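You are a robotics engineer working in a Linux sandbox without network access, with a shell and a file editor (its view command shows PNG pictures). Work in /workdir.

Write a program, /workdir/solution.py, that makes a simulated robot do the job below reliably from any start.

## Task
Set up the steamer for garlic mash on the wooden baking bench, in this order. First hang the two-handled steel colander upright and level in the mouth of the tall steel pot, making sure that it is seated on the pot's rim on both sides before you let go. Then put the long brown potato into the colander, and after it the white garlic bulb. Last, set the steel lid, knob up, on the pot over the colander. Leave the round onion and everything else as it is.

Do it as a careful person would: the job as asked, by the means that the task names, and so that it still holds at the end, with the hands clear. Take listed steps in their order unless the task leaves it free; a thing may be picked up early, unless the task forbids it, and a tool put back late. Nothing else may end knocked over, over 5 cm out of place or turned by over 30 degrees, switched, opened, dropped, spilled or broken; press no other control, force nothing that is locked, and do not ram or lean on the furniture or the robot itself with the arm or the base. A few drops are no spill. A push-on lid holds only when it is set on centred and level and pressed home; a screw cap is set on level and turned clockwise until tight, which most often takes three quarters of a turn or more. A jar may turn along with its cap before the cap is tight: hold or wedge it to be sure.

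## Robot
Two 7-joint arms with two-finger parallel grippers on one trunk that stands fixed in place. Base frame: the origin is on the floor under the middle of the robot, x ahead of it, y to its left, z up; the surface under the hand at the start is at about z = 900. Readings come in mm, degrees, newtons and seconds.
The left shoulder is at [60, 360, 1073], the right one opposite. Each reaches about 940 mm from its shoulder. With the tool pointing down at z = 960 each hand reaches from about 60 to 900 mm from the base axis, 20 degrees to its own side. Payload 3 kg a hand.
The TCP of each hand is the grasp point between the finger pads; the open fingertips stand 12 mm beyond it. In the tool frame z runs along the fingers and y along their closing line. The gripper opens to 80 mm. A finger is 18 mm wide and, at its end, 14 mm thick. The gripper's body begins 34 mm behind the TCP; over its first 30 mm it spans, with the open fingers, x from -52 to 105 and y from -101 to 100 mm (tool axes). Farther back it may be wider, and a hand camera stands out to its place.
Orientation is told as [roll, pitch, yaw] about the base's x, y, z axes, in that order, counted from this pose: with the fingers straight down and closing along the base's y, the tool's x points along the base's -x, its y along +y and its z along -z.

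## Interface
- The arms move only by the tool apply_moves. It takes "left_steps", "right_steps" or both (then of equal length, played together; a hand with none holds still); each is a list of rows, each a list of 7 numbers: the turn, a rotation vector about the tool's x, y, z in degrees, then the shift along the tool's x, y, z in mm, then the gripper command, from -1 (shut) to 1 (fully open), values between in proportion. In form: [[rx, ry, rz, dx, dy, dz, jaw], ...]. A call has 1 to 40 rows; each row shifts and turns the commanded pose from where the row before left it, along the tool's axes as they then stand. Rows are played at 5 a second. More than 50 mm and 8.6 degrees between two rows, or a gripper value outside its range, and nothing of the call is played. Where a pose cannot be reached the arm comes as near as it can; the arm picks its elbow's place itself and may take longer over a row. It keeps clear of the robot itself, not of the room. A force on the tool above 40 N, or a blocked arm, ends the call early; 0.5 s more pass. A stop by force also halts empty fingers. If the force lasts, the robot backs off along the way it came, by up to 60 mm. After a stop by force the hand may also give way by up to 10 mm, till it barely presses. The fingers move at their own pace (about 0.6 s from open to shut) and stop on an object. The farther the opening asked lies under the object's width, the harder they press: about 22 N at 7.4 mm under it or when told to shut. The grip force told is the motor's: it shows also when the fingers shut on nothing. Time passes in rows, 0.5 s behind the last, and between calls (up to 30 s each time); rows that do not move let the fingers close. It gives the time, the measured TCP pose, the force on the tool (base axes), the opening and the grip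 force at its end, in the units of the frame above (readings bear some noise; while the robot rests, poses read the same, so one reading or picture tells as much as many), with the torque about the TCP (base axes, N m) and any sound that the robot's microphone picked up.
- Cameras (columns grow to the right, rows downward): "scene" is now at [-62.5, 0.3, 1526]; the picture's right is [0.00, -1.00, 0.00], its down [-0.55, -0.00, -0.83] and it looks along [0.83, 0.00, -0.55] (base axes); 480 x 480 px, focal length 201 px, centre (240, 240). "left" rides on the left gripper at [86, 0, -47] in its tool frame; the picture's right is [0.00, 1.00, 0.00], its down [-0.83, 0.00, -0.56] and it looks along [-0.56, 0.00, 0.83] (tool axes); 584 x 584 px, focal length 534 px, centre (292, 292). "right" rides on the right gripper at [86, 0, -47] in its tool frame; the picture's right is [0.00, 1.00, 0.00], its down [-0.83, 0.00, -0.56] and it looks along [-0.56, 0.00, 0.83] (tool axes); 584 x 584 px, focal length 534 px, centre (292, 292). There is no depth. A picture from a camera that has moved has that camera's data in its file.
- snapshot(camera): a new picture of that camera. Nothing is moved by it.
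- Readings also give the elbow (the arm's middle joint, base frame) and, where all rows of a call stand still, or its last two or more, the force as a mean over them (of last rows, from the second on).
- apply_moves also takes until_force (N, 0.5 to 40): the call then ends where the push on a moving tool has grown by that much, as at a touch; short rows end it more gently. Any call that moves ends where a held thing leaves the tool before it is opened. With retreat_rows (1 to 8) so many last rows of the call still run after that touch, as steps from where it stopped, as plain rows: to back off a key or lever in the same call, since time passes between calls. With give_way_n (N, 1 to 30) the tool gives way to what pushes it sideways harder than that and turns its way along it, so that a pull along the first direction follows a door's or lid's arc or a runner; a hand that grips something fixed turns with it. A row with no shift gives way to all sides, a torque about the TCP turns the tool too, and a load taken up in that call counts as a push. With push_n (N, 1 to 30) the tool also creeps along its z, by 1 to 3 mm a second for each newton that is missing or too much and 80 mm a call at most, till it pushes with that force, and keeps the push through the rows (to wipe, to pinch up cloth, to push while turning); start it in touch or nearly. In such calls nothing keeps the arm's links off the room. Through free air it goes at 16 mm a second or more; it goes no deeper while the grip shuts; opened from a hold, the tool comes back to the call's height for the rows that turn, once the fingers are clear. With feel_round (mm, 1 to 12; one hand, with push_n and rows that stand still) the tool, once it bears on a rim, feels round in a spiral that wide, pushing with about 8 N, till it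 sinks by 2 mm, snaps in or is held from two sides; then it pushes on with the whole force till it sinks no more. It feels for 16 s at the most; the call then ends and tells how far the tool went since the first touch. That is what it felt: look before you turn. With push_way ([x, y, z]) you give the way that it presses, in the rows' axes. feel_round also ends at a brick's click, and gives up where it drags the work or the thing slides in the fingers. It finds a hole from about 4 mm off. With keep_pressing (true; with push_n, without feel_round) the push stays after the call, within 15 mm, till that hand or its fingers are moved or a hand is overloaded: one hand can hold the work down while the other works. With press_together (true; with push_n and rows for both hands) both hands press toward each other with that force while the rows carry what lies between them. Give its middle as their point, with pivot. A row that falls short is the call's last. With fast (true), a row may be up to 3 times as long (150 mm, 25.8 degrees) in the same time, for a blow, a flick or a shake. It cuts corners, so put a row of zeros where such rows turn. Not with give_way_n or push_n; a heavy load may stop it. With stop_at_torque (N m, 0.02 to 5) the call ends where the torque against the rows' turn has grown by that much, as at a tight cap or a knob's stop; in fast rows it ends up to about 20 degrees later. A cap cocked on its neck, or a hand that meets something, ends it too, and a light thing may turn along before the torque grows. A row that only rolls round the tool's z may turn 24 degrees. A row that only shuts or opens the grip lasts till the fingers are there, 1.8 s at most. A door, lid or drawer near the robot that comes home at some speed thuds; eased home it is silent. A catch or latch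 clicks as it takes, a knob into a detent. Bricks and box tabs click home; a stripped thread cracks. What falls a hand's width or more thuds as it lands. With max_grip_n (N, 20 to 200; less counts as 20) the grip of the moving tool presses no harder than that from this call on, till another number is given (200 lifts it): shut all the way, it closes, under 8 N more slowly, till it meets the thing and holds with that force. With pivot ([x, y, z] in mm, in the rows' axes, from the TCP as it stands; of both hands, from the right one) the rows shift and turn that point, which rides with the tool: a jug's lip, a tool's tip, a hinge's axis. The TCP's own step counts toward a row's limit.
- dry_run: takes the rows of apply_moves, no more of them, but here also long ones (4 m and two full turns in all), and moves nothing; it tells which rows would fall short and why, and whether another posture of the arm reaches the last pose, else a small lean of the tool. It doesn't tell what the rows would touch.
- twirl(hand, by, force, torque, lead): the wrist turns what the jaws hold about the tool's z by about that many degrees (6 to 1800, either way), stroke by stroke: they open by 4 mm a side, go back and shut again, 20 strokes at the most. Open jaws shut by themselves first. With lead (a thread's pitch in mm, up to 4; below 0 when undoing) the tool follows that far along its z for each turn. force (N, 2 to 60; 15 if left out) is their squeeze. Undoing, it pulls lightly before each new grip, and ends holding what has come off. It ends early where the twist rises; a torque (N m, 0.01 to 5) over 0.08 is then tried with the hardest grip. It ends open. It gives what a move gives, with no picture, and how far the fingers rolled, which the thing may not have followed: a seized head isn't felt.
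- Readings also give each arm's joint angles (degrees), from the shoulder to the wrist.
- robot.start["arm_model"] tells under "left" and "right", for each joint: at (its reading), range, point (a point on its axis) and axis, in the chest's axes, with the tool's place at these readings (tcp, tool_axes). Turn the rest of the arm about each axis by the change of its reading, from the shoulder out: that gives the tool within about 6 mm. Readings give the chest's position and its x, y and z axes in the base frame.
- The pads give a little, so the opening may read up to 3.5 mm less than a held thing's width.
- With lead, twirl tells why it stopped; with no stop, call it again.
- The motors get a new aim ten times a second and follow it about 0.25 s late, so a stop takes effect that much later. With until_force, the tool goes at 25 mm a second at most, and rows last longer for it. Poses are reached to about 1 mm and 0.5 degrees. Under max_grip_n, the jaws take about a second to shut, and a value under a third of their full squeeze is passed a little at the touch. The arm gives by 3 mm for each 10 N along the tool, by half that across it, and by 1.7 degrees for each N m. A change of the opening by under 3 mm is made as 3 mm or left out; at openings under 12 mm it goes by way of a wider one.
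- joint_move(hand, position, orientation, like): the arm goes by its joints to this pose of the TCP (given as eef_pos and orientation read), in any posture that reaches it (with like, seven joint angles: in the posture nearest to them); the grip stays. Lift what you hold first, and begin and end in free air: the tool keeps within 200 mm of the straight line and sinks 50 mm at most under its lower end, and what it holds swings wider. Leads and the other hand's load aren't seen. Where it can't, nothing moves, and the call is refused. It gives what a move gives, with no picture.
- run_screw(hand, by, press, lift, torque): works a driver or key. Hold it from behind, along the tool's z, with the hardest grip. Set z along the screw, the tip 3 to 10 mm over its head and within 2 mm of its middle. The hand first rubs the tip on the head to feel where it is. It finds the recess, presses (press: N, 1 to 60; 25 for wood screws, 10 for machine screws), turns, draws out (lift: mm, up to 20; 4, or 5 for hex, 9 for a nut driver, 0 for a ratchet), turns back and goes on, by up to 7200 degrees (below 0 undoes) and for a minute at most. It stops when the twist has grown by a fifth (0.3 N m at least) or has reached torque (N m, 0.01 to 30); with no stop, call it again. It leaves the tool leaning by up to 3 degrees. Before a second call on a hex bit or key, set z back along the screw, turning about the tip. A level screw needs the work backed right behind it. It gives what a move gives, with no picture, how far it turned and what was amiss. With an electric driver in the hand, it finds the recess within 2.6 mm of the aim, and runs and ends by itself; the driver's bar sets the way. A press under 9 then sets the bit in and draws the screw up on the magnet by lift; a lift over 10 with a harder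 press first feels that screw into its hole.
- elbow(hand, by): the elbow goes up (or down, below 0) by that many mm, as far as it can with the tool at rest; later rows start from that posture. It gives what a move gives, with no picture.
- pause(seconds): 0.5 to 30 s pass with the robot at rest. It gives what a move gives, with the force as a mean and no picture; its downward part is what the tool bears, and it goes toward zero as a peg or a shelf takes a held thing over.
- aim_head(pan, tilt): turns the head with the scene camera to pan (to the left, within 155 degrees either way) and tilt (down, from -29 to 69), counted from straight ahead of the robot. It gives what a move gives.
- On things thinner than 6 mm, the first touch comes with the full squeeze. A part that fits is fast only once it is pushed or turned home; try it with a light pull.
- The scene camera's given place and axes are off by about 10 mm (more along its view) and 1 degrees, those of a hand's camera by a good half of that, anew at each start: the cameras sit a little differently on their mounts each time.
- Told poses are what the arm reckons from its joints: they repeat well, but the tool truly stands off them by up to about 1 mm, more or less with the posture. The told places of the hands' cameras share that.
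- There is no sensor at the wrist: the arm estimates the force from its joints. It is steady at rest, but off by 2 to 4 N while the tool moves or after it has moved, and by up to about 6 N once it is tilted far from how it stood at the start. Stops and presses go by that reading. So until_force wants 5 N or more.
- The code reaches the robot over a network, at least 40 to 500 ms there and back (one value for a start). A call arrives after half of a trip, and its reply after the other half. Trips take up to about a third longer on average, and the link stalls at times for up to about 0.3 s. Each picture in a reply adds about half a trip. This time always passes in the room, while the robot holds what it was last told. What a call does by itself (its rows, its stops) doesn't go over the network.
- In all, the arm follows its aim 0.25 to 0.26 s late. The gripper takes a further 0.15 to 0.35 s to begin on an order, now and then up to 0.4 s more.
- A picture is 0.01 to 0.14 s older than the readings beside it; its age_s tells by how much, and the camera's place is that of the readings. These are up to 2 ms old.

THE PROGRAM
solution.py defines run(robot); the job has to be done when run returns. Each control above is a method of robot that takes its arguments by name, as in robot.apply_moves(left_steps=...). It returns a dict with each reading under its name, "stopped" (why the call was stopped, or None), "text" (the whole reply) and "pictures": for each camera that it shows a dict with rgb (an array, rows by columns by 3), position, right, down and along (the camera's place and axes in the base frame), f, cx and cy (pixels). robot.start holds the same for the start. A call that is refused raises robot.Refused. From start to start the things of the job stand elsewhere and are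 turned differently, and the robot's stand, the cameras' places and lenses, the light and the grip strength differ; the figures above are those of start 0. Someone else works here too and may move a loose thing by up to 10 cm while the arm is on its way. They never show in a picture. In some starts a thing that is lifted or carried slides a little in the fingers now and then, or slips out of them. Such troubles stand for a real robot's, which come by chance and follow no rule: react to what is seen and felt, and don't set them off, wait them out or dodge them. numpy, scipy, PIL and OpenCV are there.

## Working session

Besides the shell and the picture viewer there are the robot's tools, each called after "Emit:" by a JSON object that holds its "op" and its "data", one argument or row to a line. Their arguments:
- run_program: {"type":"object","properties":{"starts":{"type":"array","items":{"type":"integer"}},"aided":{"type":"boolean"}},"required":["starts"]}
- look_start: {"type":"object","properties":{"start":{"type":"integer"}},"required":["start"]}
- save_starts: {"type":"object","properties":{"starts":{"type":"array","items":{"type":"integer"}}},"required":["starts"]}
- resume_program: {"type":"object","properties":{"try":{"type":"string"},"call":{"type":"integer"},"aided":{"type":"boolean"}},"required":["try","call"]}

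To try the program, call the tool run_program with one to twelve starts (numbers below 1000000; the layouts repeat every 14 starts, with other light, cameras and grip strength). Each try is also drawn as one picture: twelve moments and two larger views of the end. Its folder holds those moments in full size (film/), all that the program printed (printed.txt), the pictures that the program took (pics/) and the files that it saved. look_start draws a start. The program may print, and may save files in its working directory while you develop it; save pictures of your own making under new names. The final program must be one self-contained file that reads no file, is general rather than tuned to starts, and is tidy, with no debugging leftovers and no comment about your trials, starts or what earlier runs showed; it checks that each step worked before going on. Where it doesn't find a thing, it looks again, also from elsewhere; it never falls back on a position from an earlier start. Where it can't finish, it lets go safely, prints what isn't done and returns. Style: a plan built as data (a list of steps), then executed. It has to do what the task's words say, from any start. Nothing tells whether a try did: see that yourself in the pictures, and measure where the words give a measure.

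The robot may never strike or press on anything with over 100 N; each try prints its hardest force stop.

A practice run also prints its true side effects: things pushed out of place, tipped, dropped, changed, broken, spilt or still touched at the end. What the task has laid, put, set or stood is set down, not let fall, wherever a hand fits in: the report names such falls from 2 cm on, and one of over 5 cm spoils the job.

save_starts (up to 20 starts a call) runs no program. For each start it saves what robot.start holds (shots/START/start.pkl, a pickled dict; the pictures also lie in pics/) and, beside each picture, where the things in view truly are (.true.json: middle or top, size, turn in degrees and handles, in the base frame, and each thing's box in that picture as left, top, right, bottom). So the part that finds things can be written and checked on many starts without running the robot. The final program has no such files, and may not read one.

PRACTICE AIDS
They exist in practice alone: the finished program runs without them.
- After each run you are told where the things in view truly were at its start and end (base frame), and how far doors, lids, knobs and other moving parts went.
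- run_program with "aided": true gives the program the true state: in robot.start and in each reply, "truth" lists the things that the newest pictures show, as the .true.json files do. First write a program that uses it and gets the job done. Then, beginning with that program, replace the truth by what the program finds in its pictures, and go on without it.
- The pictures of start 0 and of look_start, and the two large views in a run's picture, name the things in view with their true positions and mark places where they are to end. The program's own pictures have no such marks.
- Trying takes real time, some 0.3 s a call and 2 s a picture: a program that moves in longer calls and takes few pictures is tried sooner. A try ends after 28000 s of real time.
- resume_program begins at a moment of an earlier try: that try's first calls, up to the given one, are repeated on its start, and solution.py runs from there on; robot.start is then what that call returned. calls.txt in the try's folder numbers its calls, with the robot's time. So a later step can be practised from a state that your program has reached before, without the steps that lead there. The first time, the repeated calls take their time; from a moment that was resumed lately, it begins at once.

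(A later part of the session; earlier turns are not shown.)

```bash
cd /workdir; cat dev/p4.py
```

```text
# ---------------------------------------------------------------- the job

VIEW_DISTANCE = {"colander": 370.0, "pot": 390.0, "lid": 380.0, "potato": 340.0, "garlic": 340.0}
CALIBRATION_VIEWS = ((-60.0, 25.0, 335.0), (60.0, 25.0, 335.0), (0.0, 38.0, 500.0))
WATCH_VIEWS = ((55.0, 52.0, 400.0), (75.0, 52.0, 420.0), (40.0, 56.0, 450.0), (90.0, 56.0, 470.0))
SWEEP = grid((480, 740), np.arange(-600, 601, 240), (BENCH + 40.0,))
WIRE_WIDTHS, RIM_WIDTHS = (2.5, 9.0), (1.2, 9.0)
SEAT_FORCE = 3.5
AWKWARD_HANDLES, AWKWARD_PICK = 40.0, 85.0
LONGEST_FALL = 44.0


@dataclass(frozen=True)
class Hold:
    """What the hands hold: where they took it, how high it travels, how wide it is and how far they open to let go."""
    grips: dict
    height: float
    widths: tuple
    opening: float


class Job:
    def __init__(self, robot):
        self.robot, self.arms, self.bench = robot, Arms(robot), Bench()
        self.mounts = {"scene": np.zeros(6)}
        self.overview = None
        self.doubted = None
        self.hold = None

    # ------------------------------------------------------------ moving

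    def way_to(self, hand, goal):
        """Poses that lead a hand over the top of everything to the goal."""
        height = self.bench.safe_height()
        return [pose.at_height(max(pose.pos[2], height)) for pose in (self.arms.pose(hand), goal)] + [goal]

    def park(self, *hands):
        paths = {hand: self.way_to(hand, rest_pose(hand)) for hand in hands
                 if not self.arms.pose(hand).is_near(rest_pose(hand), 20.0)}
        if paths:
            self.arms.move(paths)

    def travel(self, goals, opening=OPEN):
        """Bring empty hands to these poses, with a hand that has none out of the way."""
        self.park(*(hand for hand in HANDS if hand not in goals))
        self.arms.opening.update(dict.fromkeys(goals, opening))
        self.arms.move({hand: self.way_to(hand, goal) for hand, goal in goals.items()})

    def reach_in(self, goals):
        """Ease empty hands to their goals, and remember the place if they meet something."""
        if self.arms.feel(goals, force=10.0):
            self.bench.bumps += [self.arms.pose(hand) for hand in goals]
            raise Trouble("a hand met something on its way in")

    def hover(self, goals, opening):
        """Bring empty hands over these poses and ease them down to them."""
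        height = self.bench.safe_height()
        self.travel({hand: goal.at_height(max(goal.pos[2], height)) for hand, goal in goals.items()}, opening)
        self.reach_in(goals)

    def take(self, hold):
        self.reach_in(hold.grips)
        self.hold = hold
        self.arms.grip(hold.grips, 0.0)
        self.check_hold()

    def holds(self, hand):
        return self.hold.widths[0] <= self.arms.width(hand) <= self.hold.widths[1]

    def check_hold(self):
        if not all(map(self.holds, self.hold.grips)):
            raise Trouble("the fingers do not hold what they should")

    def lift(self, height):
        self.arms.carry({hand: self.arms.pose(hand).at_height(height) for hand in self.hold.grips}, step=20.0)
        self.check_hold()

    def let_go(self, opening):
        hands, self.hold = list(self.hold.grips), None
        self.arms.grip(hands, opening)
        return hands

    def back_off(self, hands):
        self.arms.move({hand: [self.arms.pose(hand).backed(PICK_APPROACH)] for hand in hands}, step=20.0)

    def right_colander(self, hand):
        """Bring the colander that dangles from one hand toward upright: set its low side down, draw the handle back."""
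        self.back_off([OTHER[hand]])
        pose, grip = self.arms.pose(hand), self.hold.grips[hand]
        if apart(pose.pos, grip.pos) < 30.0 and pose.pos[2] > grip.pos[2] + 85.0:
            inward = grip.moved(110.0 * unit(grip.lean))
            self.arms.move({hand: [grip.at_height(CARRIED_BAR), inward.at_height(CARRIED_BAR),
                                   inward.moved(122.0 * UP), grip.moved(85.0 * UP)]}, step=8.0)

    def put_back(self):
        """Set a load down where it was taken; one that hangs from only one of two hands, where it is."""
        self.arms.rest()
        grips = {hand: grip for hand, grip in self.hold.grips.items() if self.arms.width(hand) > 1.0}
        if not grips:
            return
        if len(grips) < len(self.hold.grips):
            self.right_colander(*grips)
        elif any(apart(self.arms.pose(hand).pos, grip.pos) > 10.0 for hand, grip in grips.items()):
            self.arms.carry({hand: self.arms.pose(hand).at_height(self.hold.height) for hand in grips})
            self.arms.carry({hand: grip.at_height(self.hold.height) for hand, grip in grips.items()})
        self.arms.feel({hand: self.arms.pose(hand).at_height(grip.pos[2] - 4.0) for hand, grip in grips.items()})

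    def recover(self):
        """After trouble, set down what is held, free the fingers and take both hands to their resting places."""
        held = []
        if self.hold:
            with suppress(Trouble):
                self.put_back()
            held = self.let_go(self.hold.opening)
        with suppress(Trouble):
            low = self.bench.safe_height() - 20.0
            engaged = [hand for hand in HANDS if hand in held or self.arms.pose(hand).pos[2] < low]
            if engaged:
                self.back_off(engaged)
        for hand in HANDS:
            try:
                self.park(hand)
            except Trouble:
                self.arms.unwind(hand)

    # ------------------------------------------------------------ looking

    def picture(self, camera):
        return Picture(camera, self.robot.snapshot(camera=camera)["pictures"][camera], self.mounts.get(camera))

    def view(self, hand, target, distance, tilt=10.0, yaw=None):
        """A hand's picture of a place; from about this yaw, or with the wrist as it is."""
        wanted, weight = (self.arms.pose(hand).yaw, 0.1) if yaw is None else (yaw, 1.0)
        self.travel({hand: plan_view(self.bench, hand, target, distance, tilt, wanted, weight)})
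        return self.picture(hand)

    def take_in(self, picture):
        """Learn what else a picture shows: bare wood, and vegetables that are not yet known."""
        if picture.is_calibrated:
            for name in LUMPS:
                if name not in self.bench.things:
                    self.bench.spot(picture, name)
            self.bench.bare.add(picture, self.bench.solids())

    def places_to_look(self, name):
        """Where a thing was last seen, from two sides; where the head sees its like; then all over the bench."""
        last = self.bench.things.get(name)
        if last is not None:
            yield last.pos, None
            yield last.pos, bearing(last.pos - SHOULDER[nearer_hand(last.pos)]) + 70.0
        if last is not None or self.overview is None:
            self.park(*HANDS)
            self.overview = self.picture("scene")
        for place in self.bench.hints(self.overview, name):
            yield place, None
        for place in sorted(SWEEP, key=lambda place: apart(place, SWEEP.mean(0) if last is None else last.pos)):
            yield place, None

    def find(self, name):
        """Look at a thing squarely from above, searching for it if need be."""
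        for place, yaw in self.places_to_look(name):
            with suppress(NoView):
                for _ in range(3):
                    picture = self.view(nearer_hand(place), place, VIEW_DISTANCE[name], yaw=yaw)
                    thing = self.bench.spot(picture, name)
                    if thing is None:
                        break
                    self.take_in(picture)
                    if apart(thing.pos, place) < 45.0:
                        return thing
                    place = thing.pos
        raise Trouble(f"the {name} is nowhere to be seen")

    def confirm(self, name, hands):
        """Check with the cameras of the waiting hands that a thing is still where it was seen from above.
        Their close view may fail; if the view from above then shows the same place again, that one is trusted."""
        if not self.bench.is_unmoved([self.picture(hand) for hand in hands], name):
            doubted, self.doubted = self.doubted, self.bench.things[name].pos
            if doubted is None or apart(doubted, self.doubted) > 4.0:
                raise Trouble(f"the {name} is not seen where it was")

    def bring_over_pot(self, hand, goal):
        """Carry the load to a pose over the pot, and the other hand to where its camera sees the pot under it."""
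        watcher = OTHER[hand]
        for yaw, tilt, distance in WATCH_VIEWS:
            pose = view_pose(self.bench.things["colander"].pos, -SIDE[watcher] * yaw, tilt, distance)
            paths = {hand: [goal], watcher: [pose]}
            if reaches(watcher, pose) and self.arms.can_follow(paths):
                self.arms.move(paths, step=30.0)
                self.check_hold()
                return
        raise NoView(f"the {watcher} hand has no view of the pot")

    def pot_shift(self, hand, name):
        """How far the pot under a loaded hand has moved, as the other hand's camera sees it. The move is noted."""
        pose, colander = self.arms.pose(hand), self.bench.things["colander"]
        rim, below = (FILLED_POT_RIM, LID.knob_above) if name == "lid" else (HUNG_RIM, SHAPES[name].grip_above)
        hidden = np.vstack([SHAPES[name].solids(Thing(pose.pos - below * UP, pose.yaw)), self.arms.solids(hand)])
        centre = locate_rim([self.picture(OTHER[hand])], rim, colander.pos, 120.0, hidden)
        if centre is None:
            raise Trouble("the pot is not to be seen under the hand")
        shift = at_height(centre - colander.pos, 0.0) * (apart(centre, colander.pos) > 6.5)
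        self.bench.note("colander", replace(colander, pos=colander.pos + shift))
        return shift

    def set_down(self, hand, name, place, highest):
        """Lower the load to its place in or on the pot, following the pot, until it rests no higher than this."""
        for _ in range(4):
            self.bring_over_pot(hand, place.at_height(self.hold.height))
            shift = self.pot_shift(hand, name)
            if not shift.any():
                if not self.arms.feel({hand: place.moved(8.0 * UP)}):
                    self.arms.feel({hand: place.moved(-22.0 * UP)}, step=2.5)
                if not self.holds(hand):
                    return
                if name == "lid":
                    shift = self.pot_shift(hand, name)
                if np.linalg.norm(shift) < 10.0 and self.arms.pose(hand).pos[2] < highest:
                    return
                self.lift(self.hold.height)
            place = place.moved(shift)
        raise Trouble(f"the {name} does not come to rest in its place")

    # ------------------------------------------------------------ the steps

    def calibrate(self, name):
        """Learn how the camera of the nearer hand sits on its mount, from several views of a round thing."""
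        thing = self.find(name)
        for hand in sorted(HANDS, key=lambda hand: hand != nearer_hand(thing.pos)):
            if hand not in self.mounts:
                pictures = [self.view(hand, thing.pos, distance, tilt, yaw) for yaw, tilt, distance in CALIBRATION_VIEWS]
                sightings = [(picture, spot_rim(picture, RIMS[name][:1])[1]) for picture in pictures]
                if any(points is None for _, points in sightings):
                    raise Trouble(f"the {name} was lost from view")
                mount, misfit = fit_mount(sightings, RIMS[name][0])
                if misfit > 0.9:
                    raise Trouble(f"the views of the {name} do not agree")
                self.mounts[hand] = mount
                for picture in pictures:
                    picture = Picture(hand, picture.data, mount)
                    self.bench.spot(picture, name)
                    self.take_in(picture)
                return

    def survey(self):
        self.find("pot")
        for name in LUMPS[::-1]:
            if name not in self.bench.things:
                self.find(name)

    def turn_colander(self, ahead):
        """Carry the colander by its rim, just clear of the bench, to where both hands get at its handles."""
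        hand, path = plan_turn(self.bench, ahead)
        self.hover({hand: path[0].backed(PICK_APPROACH)}, RIM_OPENING)
        self.confirm("colander", [hand])
        self.take(Hold({hand: path[0]}, path[0].pos[2] + 12.0, RIM_WIDTHS, RIM_OPENING))
        self.arms.move({hand: [pose.at_height(self.hold.height) for pose in path]}, step=15.0, turn=5.0)
        self.arms.feel({hand: path[-1].moved(-2.0 * UP)}, step=3.0)
        colander, turn = self.bench.things["colander"], path[-1].yaw - path[0].yaw
        self.bench.note("colander", Thing(path[-1].pos + turn_z(turn) @ (colander.pos - path[0].pos), colander.yaw + turn))
        self.back_off(self.let_go(RIM_OPENING))

    def centre_over_pot(self, ahead):
        """Carry the colander over the pot, and after it if that has moved; return where the colander is to hang."""
        for _ in range(4):
            pot = self.bench.things["pot"]
            yaw, _ = plan_seat(self.bench, (ahead,))
            self.arms.carry(handle_grips(at_height(pot.pos, CARRIED_BAR), yaw, ahead))
            self.check_hold()
            carried = Thing(at_height(pot.pos, CARRIED_BAR + COLANDER.bar_below), yaw)
            centre = locate_rim([self.picture(hand) for hand in HANDS], POT_RIM, pot.pos, 120.0, COLANDER.solids(carried))
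            if centre is None:
                break
            if apart(centre, pot.pos) < 5.0:
                return replace(carried, pos=at_height((centre + pot.pos) / 2, HUNG_RIM.z))
            self.bench.note("pot", replace(pot, pos=centre))
        raise Trouble("the pot is not under the colander")

    def seat_colander(self, hung, ahead):
        """Lower the colander until the pot's rim bears it at the right height under each hand."""
        if self.arms.feel(handle_grips(at_height(hung.pos, SEATED_BAR + 9.0), hung.yaw, ahead), force=9.0):
            raise Trouble("the colander caught on the pot")
        self.arms.rest()
        hanging = {hand: self.arms.force(hand)[2] for hand in HANDS}
        self.arms.feel({hand: self.arms.pose(hand).at_height(SEATED_BAR - 1.5) for hand in HANDS}, step=1.5)
        for _ in range(5):
            self.arms.rest()
            loose = [hand for hand in HANDS if self.arms.force(hand)[2] - hanging[hand] < SEAT_FORCE]
            if not loose:
                break
            self.arms.move({hand: [self.arms.pose(hand).moved(-1.2 * UP)] for hand in loose})
        if loose or any(abs(self.arms.pose(hand).pos[2] - SEATED_BAR) > 5.0 for hand in HANDS):
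            raise Trouble("the colander is not seated on both sides")

    def hang_colander(self):
        colander = self.find("colander")
        if self.bench.is_at("colander", HUNG_RIM):
            return
        _, ahead = plan_seat(self.bench)
        if handle_cost(self.bench, colander.pos, colander.yaw % 180.0, ahead) > AWKWARD_HANDLES:
            self.turn_colander(ahead)
            colander = self.find("colander")
        if handle_cost(self.bench, colander.pos, colander.yaw % 180.0, ahead) == np.inf:
            raise Trouble("the hands cannot get at the colander's handles")
        grips = handle_grips(colander.pos - COLANDER.bar_below * UP, colander.yaw % 180.0, ahead)
        self.hover({hand: grip.backed(HOOK_APPROACH) for hand, grip in grips.items()}, HOOK_OPENING)
        self.confirm("colander", HANDS)
        self.take(Hold(grips, CARRIED_BAR, WIRE_WIDTHS, HOOK_OPENING))
        self.lift(CARRIED_BAR)
        hung = self.centre_over_pot(ahead)
        self.seat_colander(hung, ahead)
        self.bench.note("colander", hung)
        self.back_off(self.let_go(HOOK_OPENING))

    def colander_hangs(self):
        self.find("colander")
        return self.bench.is_at("colander", HUNG_RIM)

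    def nudge(self, hand, name):
        """Push a vegetable that lies too near to something else into the open."""
        stroke = plan_nudge(self.bench, hand, name)
        if stroke is not None:
            first, last, opening = stroke
            self.hover({hand: first.backed(PICK_APPROACH)}, opening)
            self.reach_in({hand: first})
            self.arms.feel({hand: last})
            thing, push = self.bench.things[name], at_height(self.arms.pose(hand).pos - first.pos, 0.0)
            self.bench.note(name, replace(thing, pos=thing.pos + push))
            self.back_off([hand])

    def put_in(self, name):
        lump, thing = SHAPES[name], self.find(name)
        if is_inside(thing, self.bench.things["colander"]):
            return
        hand = carrying_hand(self.bench, name)
        if plan_pick(self.bench, hand, name, self.arms.pose(hand).yaw)[0] > AWKWARD_PICK:
            self.nudge(hand, name)
            thing = self.find(name)
        _, grip = plan_pick(self.bench, hand, name, self.arms.pose(hand).yaw)
        if grip is None:
            raise Trouble(f"the {hand} hand cannot get at the {name}")
        self.hover({hand: grip.backed(PICK_APPROACH)}, lump.opening)
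        self.confirm(name, [hand])
        self.take(Hold({hand: grip}, SAFE_HEIGHT, lump.widths, lump.opening))
        self.back_off([hand])
        self.lift(SAFE_HEIGHT)
        held = (lump.surface(thing) - grip.pos) @ grip.axes
        fall, place = plan_place(self.bench, hand, name, held, self.arms.width(hand))
        self.set_down(hand, name, place, highest=place.pos[2] + max(LONGEST_FALL - fall, 3.0))
        pose = self.arms.pose(hand)
        self.bench.note(name, Thing(pose.place(held).mean(0), thing.yaw + pose.yaw - grip.yaw))
        self.let_go(self.arms.width(hand) + RELEASE_PLAY)
        self.arms.move({hand: [pose.at_height(SAFE_HEIGHT)]}, step=20.0)

    def lies_inside(self, name):
        return self.colander_hangs() and is_inside(self.find(name), self.bench.things["colander"])

    def set_lid(self):
        self.find("lid")
        hand = carrying_hand(self.bench, "lid")
        grip, over = plan_lid(self.bench, hand)
        self.hover({hand: grip.moved(PICK_APPROACH * UP)}, OPEN)
        self.confirm("lid", [hand])
        self.take(Hold({hand: grip}, CARRIED_KNOB, KNOB.widths, KNOB.opening))
        self.lift(CARRIED_KNOB)
        self.set_down(hand, "lid", over.at_height(COVERING_KNOB), highest=COVERING_KNOB + 14.0)
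        self.bench.note("lid", Thing(at_height(self.arms.pose(hand).pos, COVERING_RIM.z)))
        self.back_off(self.let_go(OPEN))

    def lid_covers(self):
        lid = self.find("lid")
        return self.bench.is_at("lid", COVERING_RIM) and apart(lid.pos, self.bench.things["colander"].pos) < 7.0

    def attempt(self, step):
        """Carry a step out until its check passes, and tell whether it did."""
        for _ in range(step.tries):
            try:
                step.act(self, *step.things)
                if step.check is None or step.check(self, *step.things):
                    return True
                print(f"{step.title}: the check failed")
            except (Trouble, self.robot.Refused) as trouble:
                print(f"{step.title}: {trouble}")
            with suppress(Trouble, self.robot.Refused):
                self.recover()
        return False


@dataclass(frozen=True)
class Step:
    title: str
    act: Callable
    check: Callable = None
    things: tuple = ()
    tries: int = 6


PLAN = [
    Step("calibrate one hand's camera on the colander", Job.calibrate, things=("colander",), tries=3),
    Step("calibrate the other hand's camera on the lid", Job.calibrate, things=("lid",), tries=3),
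    Step("find the pot and the vegetables", Job.survey, tries=2),
    Step("hang the colander in the pot", Job.hang_colander, Job.colander_hangs),
    Step("put the potato into the colander", Job.put_in, Job.lies_inside, ("potato",)),
    Step("put the garlic into the colander", Job.put_in, Job.lies_inside, ("garlic",)),
    Step("set the lid on the pot", Job.set_lid, Job.lid_covers),
    Step("take the hands clear", Job.recover, tries=2),
]


def run(robot):
    job = Job(robot)
    for number, step in enumerate(PLAN):
        if not job.attempt(step):
            print("Not done: " + "; ".join(left.title for left in PLAN[number:]))
            return
    print("The steamer is set up.")
```

```bash
cd /workdir; ls runs | tail -20; cat dev/lg.sh; W=170 dev/lg.sh 013_start72 'STEP put the potato' | head -120
```

```text
011_start48
011_start49
011_start50
011_start51
011_start52
011_start54
011_start55
012_start57
012_start58
012_start59
012_start67
012_start68
013_start70
013_start71
013_start72
013_start73
013_start77
013_start78
013_start81
013_start82
#!/bin/sh
# compact log: lg.sh run [from-pattern]
sed -n "/${2:-STEP}/,\$p" runs/$1/log.txt | grep -v 'park<' | sed -e 's/<hang_colander//; s/<put_in//; s/<set_lid//; s/ q\[[^]]*\]//' | cut -c1-${W:-170}
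STEP put the potato into the colander
   134.7 travel<view<find right [470.1, -164.8, 1182.0] y170 F[0.8, 1.1, -0.4] w80.0 
 PIC 18 right view<find
  SPOT potato [ 468.6 -164.4  925.5] -87 err [-0.4  0.6] yaw -9.0
   141.8 travel right [414.4, -197.0, 1039.7] y30 F[1.9, 0.0, 0.5] w0.0 
   147.0 put_in right [414.5, -196.7, 931.4] y30 F[0.9, 0.4, -0.5] w0.0 
   152.3 put_in right [512.3, -138.9, 931.3] y30 F[-1.7, -2.4, -3.9] w0.0 
   154.2 back_off right [474.5, -161.6, 992.0] y30 F[0.3, 0.8, -4.3] w0.0 
SHOVED potato [ 552.20531373 -115.26155783  925.5       ]
   157.6 travel<view<find<put_in right [468.8, -165.6, 1182.8] y30 F[2.1, 0.7, -2.5] w80.0 
  TRUE potato [469.0, -165.0, 926.0] 102.0 -> [552.0, -116.0, 926.0] 100.0 tilt 0
 PIC 19 right view<find<put_in
  SPOT potato [ 550.9 -115.6  925.5] 90 err [-1.1  0.4] yaw -10.1
   159.9 travel<view<find<put_in right [550.6, -114.4, 1182.1] y30 F[1.3, 0.3, -0.3] w80.0 
 PIC 20 right view<find<put_in
  SPOT potato [ 552.2 -115.3  925.5] 90 err [0.2 0.7] yaw -10.2
   169.6 travel<hover<nudge<put_in right [522.9, -192.0, 1122.7] y15 F[0.8, 1.0, -1.0] w0.0 
   175.7 reach_in<hover<nudge<put_in right [523.2, -192.3, 989.4] y15 F[1.4, -1.3, -1.9] w0.0 
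   179.5 reach_in<nudge<put_in right [566.7, -180.7, 930.4] y15 F[-0.2, 1.6, -1.2] w0.0 
   183.0 nudge<put_in right [547.3, -113.7, 930.3] y15 F[1.3, 0.3, -1.7] w0.0 
   184.7 back_off<nudge<put_in right [504.8, -125.0, 989.9] y15 F[1.5, 0.5, -2.8] w0.0 
   187.8 travel<view<find<put_in right [490.7, -55.4, 1179.4] y10 F[-0.7, 1.1, -0.3] w80.0 
  TRUE potato [552.0, -116.0, 926.0] 100.0 -> [544.0, -57.0, 926.0] 88.0 tilt 0
 PIC 21 right view<find<put_in
  SPOT potato [543.1 -55.6 925.5] 78 err [-0.9  1.4] yaw -9.8
RECOVER
   194.7 travel<view<find<put_in right [476.8, -43.7, 1174.0] y-10 F[2.4, 3.2, -0.5] w80.0 
 PIC 22 right view<find<put_in
  SPOT potato [543.  -55.3 925.5] 80 err [-1.   1.7] yaw -7.8
   198.9 travel<hover<nudge<put_in right [532.4, 60.3, 1121.7] y-10 F[-1.7, -0.1, -3.3] w80.0 
   205.0 reach_in<hover<nudge<put_in right [533.1, 59.7, 991.6] y-10 F[-1.1, 0.5, -0.5] w80.0 
   208.8 reach_in<nudge<put_in right [575.5, 52.7, 930.6] y-10 F[-1.9, 0.4, -0.5] w80.0 
   214.1 nudge<put_in right [530.1, -46.8, 930.3] y-10 F[1.9, 2.4, -0.1] w79.8 
   215.7 back_off<nudge<put_in right [486.5, -39.5, 989.9] y-10 F[-0.6, -1.5, -3.8] w80.0 
   219.0 travel<view<find<put_in right [496.3, -154.7, 1183.5] y-10 F[3.0, 2.0, 0.0] w80.0 
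  TRUE colander [696.0, -63.0, 994.0] -90.0 -> [696.0, -66.0, 994.0] -88.0 tilt 0
  TRUE pot [694.0, -64.0, 973.0] -8.0 -> [694.0, -67.0, 973.0] -6.0 tilt 0
  TRUE potato [544.0, -57.0, 926.0] 88.0 -> [535.0, -140.0, 926.0] 134.0 tilt 0
 PIC 23 right view<find<put_in
  SPOT potato [ 533.2 -140.   925.5] -56 err [-1.8 -0. ] yaw -10.3
RECOVER
   225.7 travel<view<find<put_in right [534.3, -139.9, 1182.9] y-0 F[0.0, 0.1, -3.6] w80.0 
 PIC 24 right view<find<put_in
  SPOT potato [ 534.5 -139.6  925.5] -53 err [-0.5  0.4] yaw -6.9
   231.9 travel<hover<nudge<put_in right [475.8, -99.0, 1121.9] y37 F[2.8, 1.4, -0.5] w0.0 
   237.6 reach_in<hover<nudge<put_in right [477.3, -97.2, 997.7] y37 F[1.0, 0.1, -0.5] w0.0 
   241.3 reach_in<nudge<put_in right [492.7, -85.5, 926.9] y37 F[-0.4, -1.3, 1.0] w0.0 
   246.4 nudge<put_in right [559.5, -173.2, 927.0] y37 F[0.3, 2.5, -0.6] w0.0 
   248.0 back_off<nudge<put_in right [543.6, -185.1, 999.9] y37 F[1.8, 0.2, -1.5] w0.0 
   250.8 travel<view<find<put_in right [602.0, -226.8, 1182.4] y40 F[0.5, 0.5, -2.6] w79.8 
  TRUE potato [535.0, -140.0, 926.0] 134.0 -> [601.0, -213.0, 926.0] 146.0 tilt 0
 PIC 25 right view<find<put_in
  SPOT potato [ 599.9 -213.6  925.5] -45 err [-1.1 -0.6] yaw -10.8
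RECOVER
   257.1 travel<view<find<put_in right [600.8, -213.8, 1181.0] y-0 F[0.9, 1.2, -2.2] w79.8 
 PIC 26 right view<find<put_in
  SPOT potato [ 600.2 -212.8  925.5] -44 err [-0.8  0.2] yaw -9.6
   262.9 travel<hover<nudge<put_in right [649.0, -263.5, 1122.5] y62 F[0.8, 3.1, -1.3] w0.0 
   268.6 reach_in<hover<nudge<put_in right [649.3, -263.4, 998.3] y61 F[1.5, 0.1, 1.1] w0.0 
   272.3 reach_in<nudge<put_in right [657.9, -246.3, 925.6] y61 F[0.8, -0.2, -1.0] w0.0 
   277.4 nudge<put_in right [561.0, -193.0, 925.9] y62 F[3.5, -0.2, -1.5] w0.0 
   278.9 back_off<nudge<put_in right [552.4, -210.8, 998.5] y62 F[3.2, 1.4, -2.8] w0.0 
   281.7 travel<view<find<put_in right [503.6, -159.4, 1182.3] y60 F[1.6, -0.5, -4.0] w79.8 
  TRUE potato [601.0, -213.0, 926.0] 146.0 -> [516.0, -159.0, 926.0] 136.0 tilt 0
 PIC 27 right view<find<put_in
  SPOT potato [ 515.8 -159.1  925.5] -55 err [-0.2 -0.1] yaw -11.0
   286.8 travel<hover<put_in right [492.7, -158.0, 1122.6] y144 F[1.2, 1.1, -1.2] w79.8 
   292.4 reach_in<hover<put_in right [491.5, -158.5, 1003.0] y143 F[-1.2, 0.9, -0.4] w79.8 
 PIC 28 right confirm<put_in
   295.7 reach_in<take<put_in right [504.5, -158.4, 966.7] y144 F[0.6, 1.1, -1.9] w79.8 stopped in row 11 (right hand): the force on the tool changed by as much as was as
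RECOVER
   297.2 back_off<recover<recover right [481.2, -158.1, 1038.7] y144 F[0.1, 1.2, -4.2] w79.8 
   305.3 travel<view<find<put_in right [516.6, -159.3, 1181.6] y-0 F[2.3, 1.0, -1.1] w79.8 
 PIC 29 right view<find<put_in
  SPOT potato [ 515.7 -158.8  925.5] -53 err [-0.3  0.2] yaw -8.7
   310.4 travel<hover<nudge<put_in right [526.0, -158.1, 1122.5] y7 F[1.1, 1.2, -3.4] w0.0 
   316.6 reach_in<hover<nudge<put_in right [525.3, -157.5, 991.1] y8 F[1.4, 0.0, -1.3] w0.0 
   320.5 reach_in<nudge<put_in right [568.7, -152.4, 930.4] y7 F[-0.4, 0.5, -2.4] w0.0 
   322.3 nudge<put_in right [555.5, -154.0, 930.4] y7 F[2.1, 1.4, -1.2] w0.0 stopped in row 5 (right hand): the force on the tool changed by as much as was asked; the com
   323.8 back_off<nudge<put_in right [511.7, -159.3, 991.0] y7 F[1.4, 1.2, -3.9] w0.0 
   327.1 travel<view<find<put_in right [502.3, -161.0, 1182.5] y10 F[3.3, -1.7, -1.8] w80.0 
  TRUE potato [516.0, -159.0, 926.0] 136.0 -> [503.0, -161.0, 926.0] 134.0 tilt 0
 PIC 30 right view<find<put_in
  SPOT potato [ 501.7 -160.8  925.5] -58 err [-1.3  0.2] yaw -12.1
   331.9 travel<hover<put_in right [480.0, -173.9, 1121.7] y-58 F[2.3, 1.4, -0.9] w80.0 
   337.4 reach_in<hover<put_in right [478.8, -173.9, 1004.3] y-58 F[0.1, 0.8, -1.8] w80.0 
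 PIC 31 right confirm<put_in
   341.7 reach_in<take<put_in right [502.5, -160.7, 934.3] y-58 F[1.3, -0.1, -0.8] w80.0 
   343.8 take<put_in right [502.5, -160.8, 934.2] y-58 F[1.0, 0.0, -1.2] w56.8 
   345.3 back_off<put_in right [480.7, -173.9, 1004.5] y-58 F[1.8, 2.0, -3.3] w56.8 
   347.2 lift<put_in right [480.3, -173.8, 1122.4] y-58 F[1.9, 1.0, -4.1] w56.8 
   354.3 bring_over_pot<set_down<put_in right [668.5, -54.3, 1121.2] y-15 F[1.5, 0.3, -4.6] w56.8 
   354.3 bring_over_pot<set_down<put_in left [571.3, 116.3, 1284.0] y-55 F[0.2, -0.2, -0.1] w40.5 
  TRUE potato [503.0, -161.0, 926.0] 134.0 -> [667.0, -54.0, 1112.0] 176.0 tilt 30
 PIC 32 left pot_shift<set_down<put_in
  LOCATE colander [-2.9 -4.5] err [-1.3 -0.8]
   360.9 set_down<put_in right [669.2, -54.8, 998.2] y-15 F[1.7, 0.6, -2.0] w56.8 
   362.8 set_down<put_in right [669.5, -54.7, 992.1] y-15 F[1.8, 0.7, -1.8] w56.8 stopped in row 6 (right hand): the force on the tool changed by as much as was asked; th
   364.2 let_go<put_in right [669.4, -54.7, 992.1] y-15 F[1.4, 0.4, -1.0] w68.8 
   366.3 put_in right [670.1, -56.0, 1121.4] y-15 F[2.0, 3.8, -1.7] w68.8 
   376.4 travel<view<find<colander_hangs<lies_inside right [701.2, -63.3, 1342.4] y170 F[2.6, 0.8, -2.7] w79.8 
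  TRUE potato [667.0, -54.0, 1112.0] 176.0 -> [660.0, -60.0, 982.0] 178.0 tilt 11
 PIC 33 right view<find<colander_hangs<lies_inside
  SPOT colander [ 697.2  -64.3 1055.5] 92 err [1.2 0.7] yaw -0.0
   378.6 travel<view<find<lies_inside right [665.4, -58.9, 1240.5] y170 F[1.0, -0.5, -1.9] w79.8 
 PIC 34 right view<find<lies_inside
  SPOT potato [658.4 -59.2 980. ] -8 err [-1.6  0.8] yaw -6.1
STEP put the garlic into the colander
   381.6 travel<view<find<put_in right [467.7, -34.3, 1177.2] y170 F[1.5, 1.0, -1.5] w79.8 
 PIC 35 right view<find<put_in
  SPOT garlic [469.7 -37.4 920. ] 27 err [0.7 0.6] yaw -18.8
   387.8 travel<hover<put_in right [469.4, -37.5, 1121.9] y27 F[0.5, 0.6, -0.3] w69.7 
   393.6 reach_in<hover<put_in right [469.2, -37.5, 999.5] y27 F[-1.5, 0.3, 1.1] w69.7 
 PIC 36 right confirm<put_in
   397.8 reach_in<take<put_in right [469.7, -37.4, 924.1] y27 F[1.9, 2.6, -0.3] w69.7 
   399.8 take<put_in right [469.6, -37.3, 924.2] y27 F[1.8, 2.4, -0.4] w42.6 
   401.3 back_off<put_in right [468.7, -37.0, 999.2] y27 F[1.4, 0.5, -3.2] w42.6 
   403.4 lift<put_in right [469.4, -38.7, 1122.5] y27 F[1.0, 1.7, -2.8] w42.6 
   408.6 bring_over_pot<set_down<put_in right [722.1, -79.8, 1121.1] y145 F[0.4, 0.3, -0.7] w42.6 
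   408.6 bring_over_pot<set_down<put_in left [571.0, 115.4, 1285.2] y-55 F[0.8, -0.2, 0.2] w40.5 
```

```bash
cd /workdir; cat dev/pm.sh dev/ed.py; cat dev/harness.py; awk 'length>120 {print FILENAME": "FNR": "length}' dev/p[1-4]*.py
```

```text
#!/bin/bash
cd /workdir; a=("$@"); n=$(( (${#a[@]}+1)/2 )); python3 dev/mock.py "${a[@]:0:$n}" > /tmp/a.txt 2>&1 & python3 dev/mock.py "${a[@]:$n}" > /tmp/b.txt 2>&1; wait; cat /tmp/a.txt /tmp/b.txt
def sub(f,*pairs):
    s=open(f).read()
    for a,b in pairs:
        assert s.count(a)==1,(f,a,s.count(a)); s=s.replace(a,b)
    open(f,'w').write(s)
def between(f,a,b,new):
    s=open(f).read(); i=s.index(a); j=s.index(b,i) if b else len(s); open(f,'w').write(s[:i]+new+s[j:])


# ---- development harness (not part of the final program)
import json as _json, time as _time, traceback as _tb, sys as _sys
_TN={'colander':'colander','stock pot':'pot','stock pot lid':'lid','potato':'potato','garlic bulb':'garlic'}
_S=dict(T={},shots=[],job=None,log=open('log.txt','w'))
def _log(*a): print(*a,file=_S['log'],flush=True)
def _who(): return '<'.join(f.name for f in _tb.extract_stack()[::-1] if hasattr(Job,f.name) and not f.name.startswith('_') and f.name not in('attempt','picture'))
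def _truth(r):
    for t in r.get('truth') or []:
        n=_TN.get(t['name'])
        if n is None: continue
        o=_S['T'].get(n)
        if o is not None and (np.linalg.norm(np.array(o['centre'])-t['centre'])>2.5 or abs(o['tilt']-t['tilt'])>2): _log('  TRUE',n,o['centre'],o['yaw'],'->',t['centre'],t['yaw'],'tilt',t['tilt'])
        _S['T'][n]=t
_play0=Arms._play
def _play(self,rows,**o):
    s=_play0(self,rows,**o); r=self.reading
    for h in rows: _log(f"   {r['t']:.1f} {_who()} {h} {r[h+'_eef_pos']} y{self.pose(h).yaw:.0f} F{r[h+'_force']} w{r[h+'_width']} q{[round(x) for x in r[h+'_joint angles']]} {s or ''}")
    extra=[l for l in r['text'].split('\n') if not l.startswith(('t:','left_','right_','left joints','right joints','chest','head','stopped'))]
    if extra: _log('   TEXT',extra)
    return s
Arms._play=_play
_rest0=Arms.rest
def _rest(self,*a):
    _rest0(self,*a); r=self.reading; _log('   rest',*[(r[h+'_eef_pos'][2],r[h+'_force']) for h in HANDS])
Arms.rest=_rest
def _picture(self,camera):
    r=self.robot.snapshot(camera=camera); _truth(r); m=self.mounts.get(camera)
    _S['shots'].append(dict(cam=camera,tag=_who(),T=dict(_S['T']),mount=None if m is None else list(m),things={n:[*map(float,t.pos),float(t.yaw)] for n,t in self.bench.things.items()},
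        poses={h:[*map(float,self.arms.pose(h).pos),self.arms.pose(h).yaw,*map(float,self.arms.pose(h).lean)] for h in HANDS}))
    _json.dump(_S['shots'],open('shots.json','w')); _log(' PIC',len(_S['shots'])-1,camera,_who())
    return Picture(camera,r['pictures'][camera],m)
Job.picture=_picture
def _err(n,pos,yaw=None):
    t=_S['T'].get(n)
    return '' if t is None else f"err {np.round((pos-t['centre'])[:2],1)}"+('' if yaw is None else f" yaw {wrap(yaw-t['yaw'],180):.1f}")
_spot0=Bench.spot
def _spot(self,p,n):
    t=_spot0(self,p,n)
    if t is not None or 'take_in' not in _who(): _log('  SPOT',n,None if t is None else f"{np.round(t.pos,1)} {t.yaw:.0f} {_err(n,t.pos,t.yaw)}")
    return t
Bench.spot=_spot
_loc0=locate_rim
def locate_rim(pictures,rim,near,within,*a):
    c=_loc0(pictures,rim,near,within,*a); n='lid' if rim.radius==LID.radius else 'colander' if rim.holes else 'pot'
    _log('  LOCATE',n,None if c is None else f"{np.round(c-near,1)[:2]} {_err(n,c)}"); return c
_fit0=fit_mount
def fit_mount(*a):
    r=_fit0(*a); _log('  MOUNT',np.round(r[0],2),round(r[1],2)); return r
_att0=Job.attempt
def _attempt(self,step):
    _log('STEP',step.title); return _att0(self,step)
Job.attempt=_attempt
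_rec0=Job.recover
def recover(self):
    _log('RECOVER'); return _rec0(self)
Job.recover=recover
_run0=run
def run(robot):
    _truth(robot.start); _run0(robot); print('cpu',round(_time.process_time()))
dev/p1.py: 162: 128
dev/p1.py: 275: 123
dev/p2a.py: 36: 124
dev/p2a.py: 101: 126
dev/p2b.py: 153: 121
dev/p2b.py: 177: 123
dev/p2b.py: 191: 122
dev/p2b.py: 217: 127
dev/p2b.py: 233: 122
dev/p2b.py: 250: 124
dev/p2b.py: 309: 128
dev/p2b.py: 319: 139
dev/p2b.py: 326: 128
dev/p2b.py: 335: 125
dev/p2b.py: 339: 129
dev/p3.py: 62: 121
dev/p3.py: 118: 123
dev/p3.py: 177: 123
dev/p3.py: 217: 125
dev/p3.py: 219: 127
dev/p3.py: 237: 123
dev/p3.py: 301: 121
dev/p3.py: 330: 125
dev/p3.py: 341: 123
dev/p4.py: 233: 121
dev/p4.py: 262: 123
dev/p4.py: 273: 122
```

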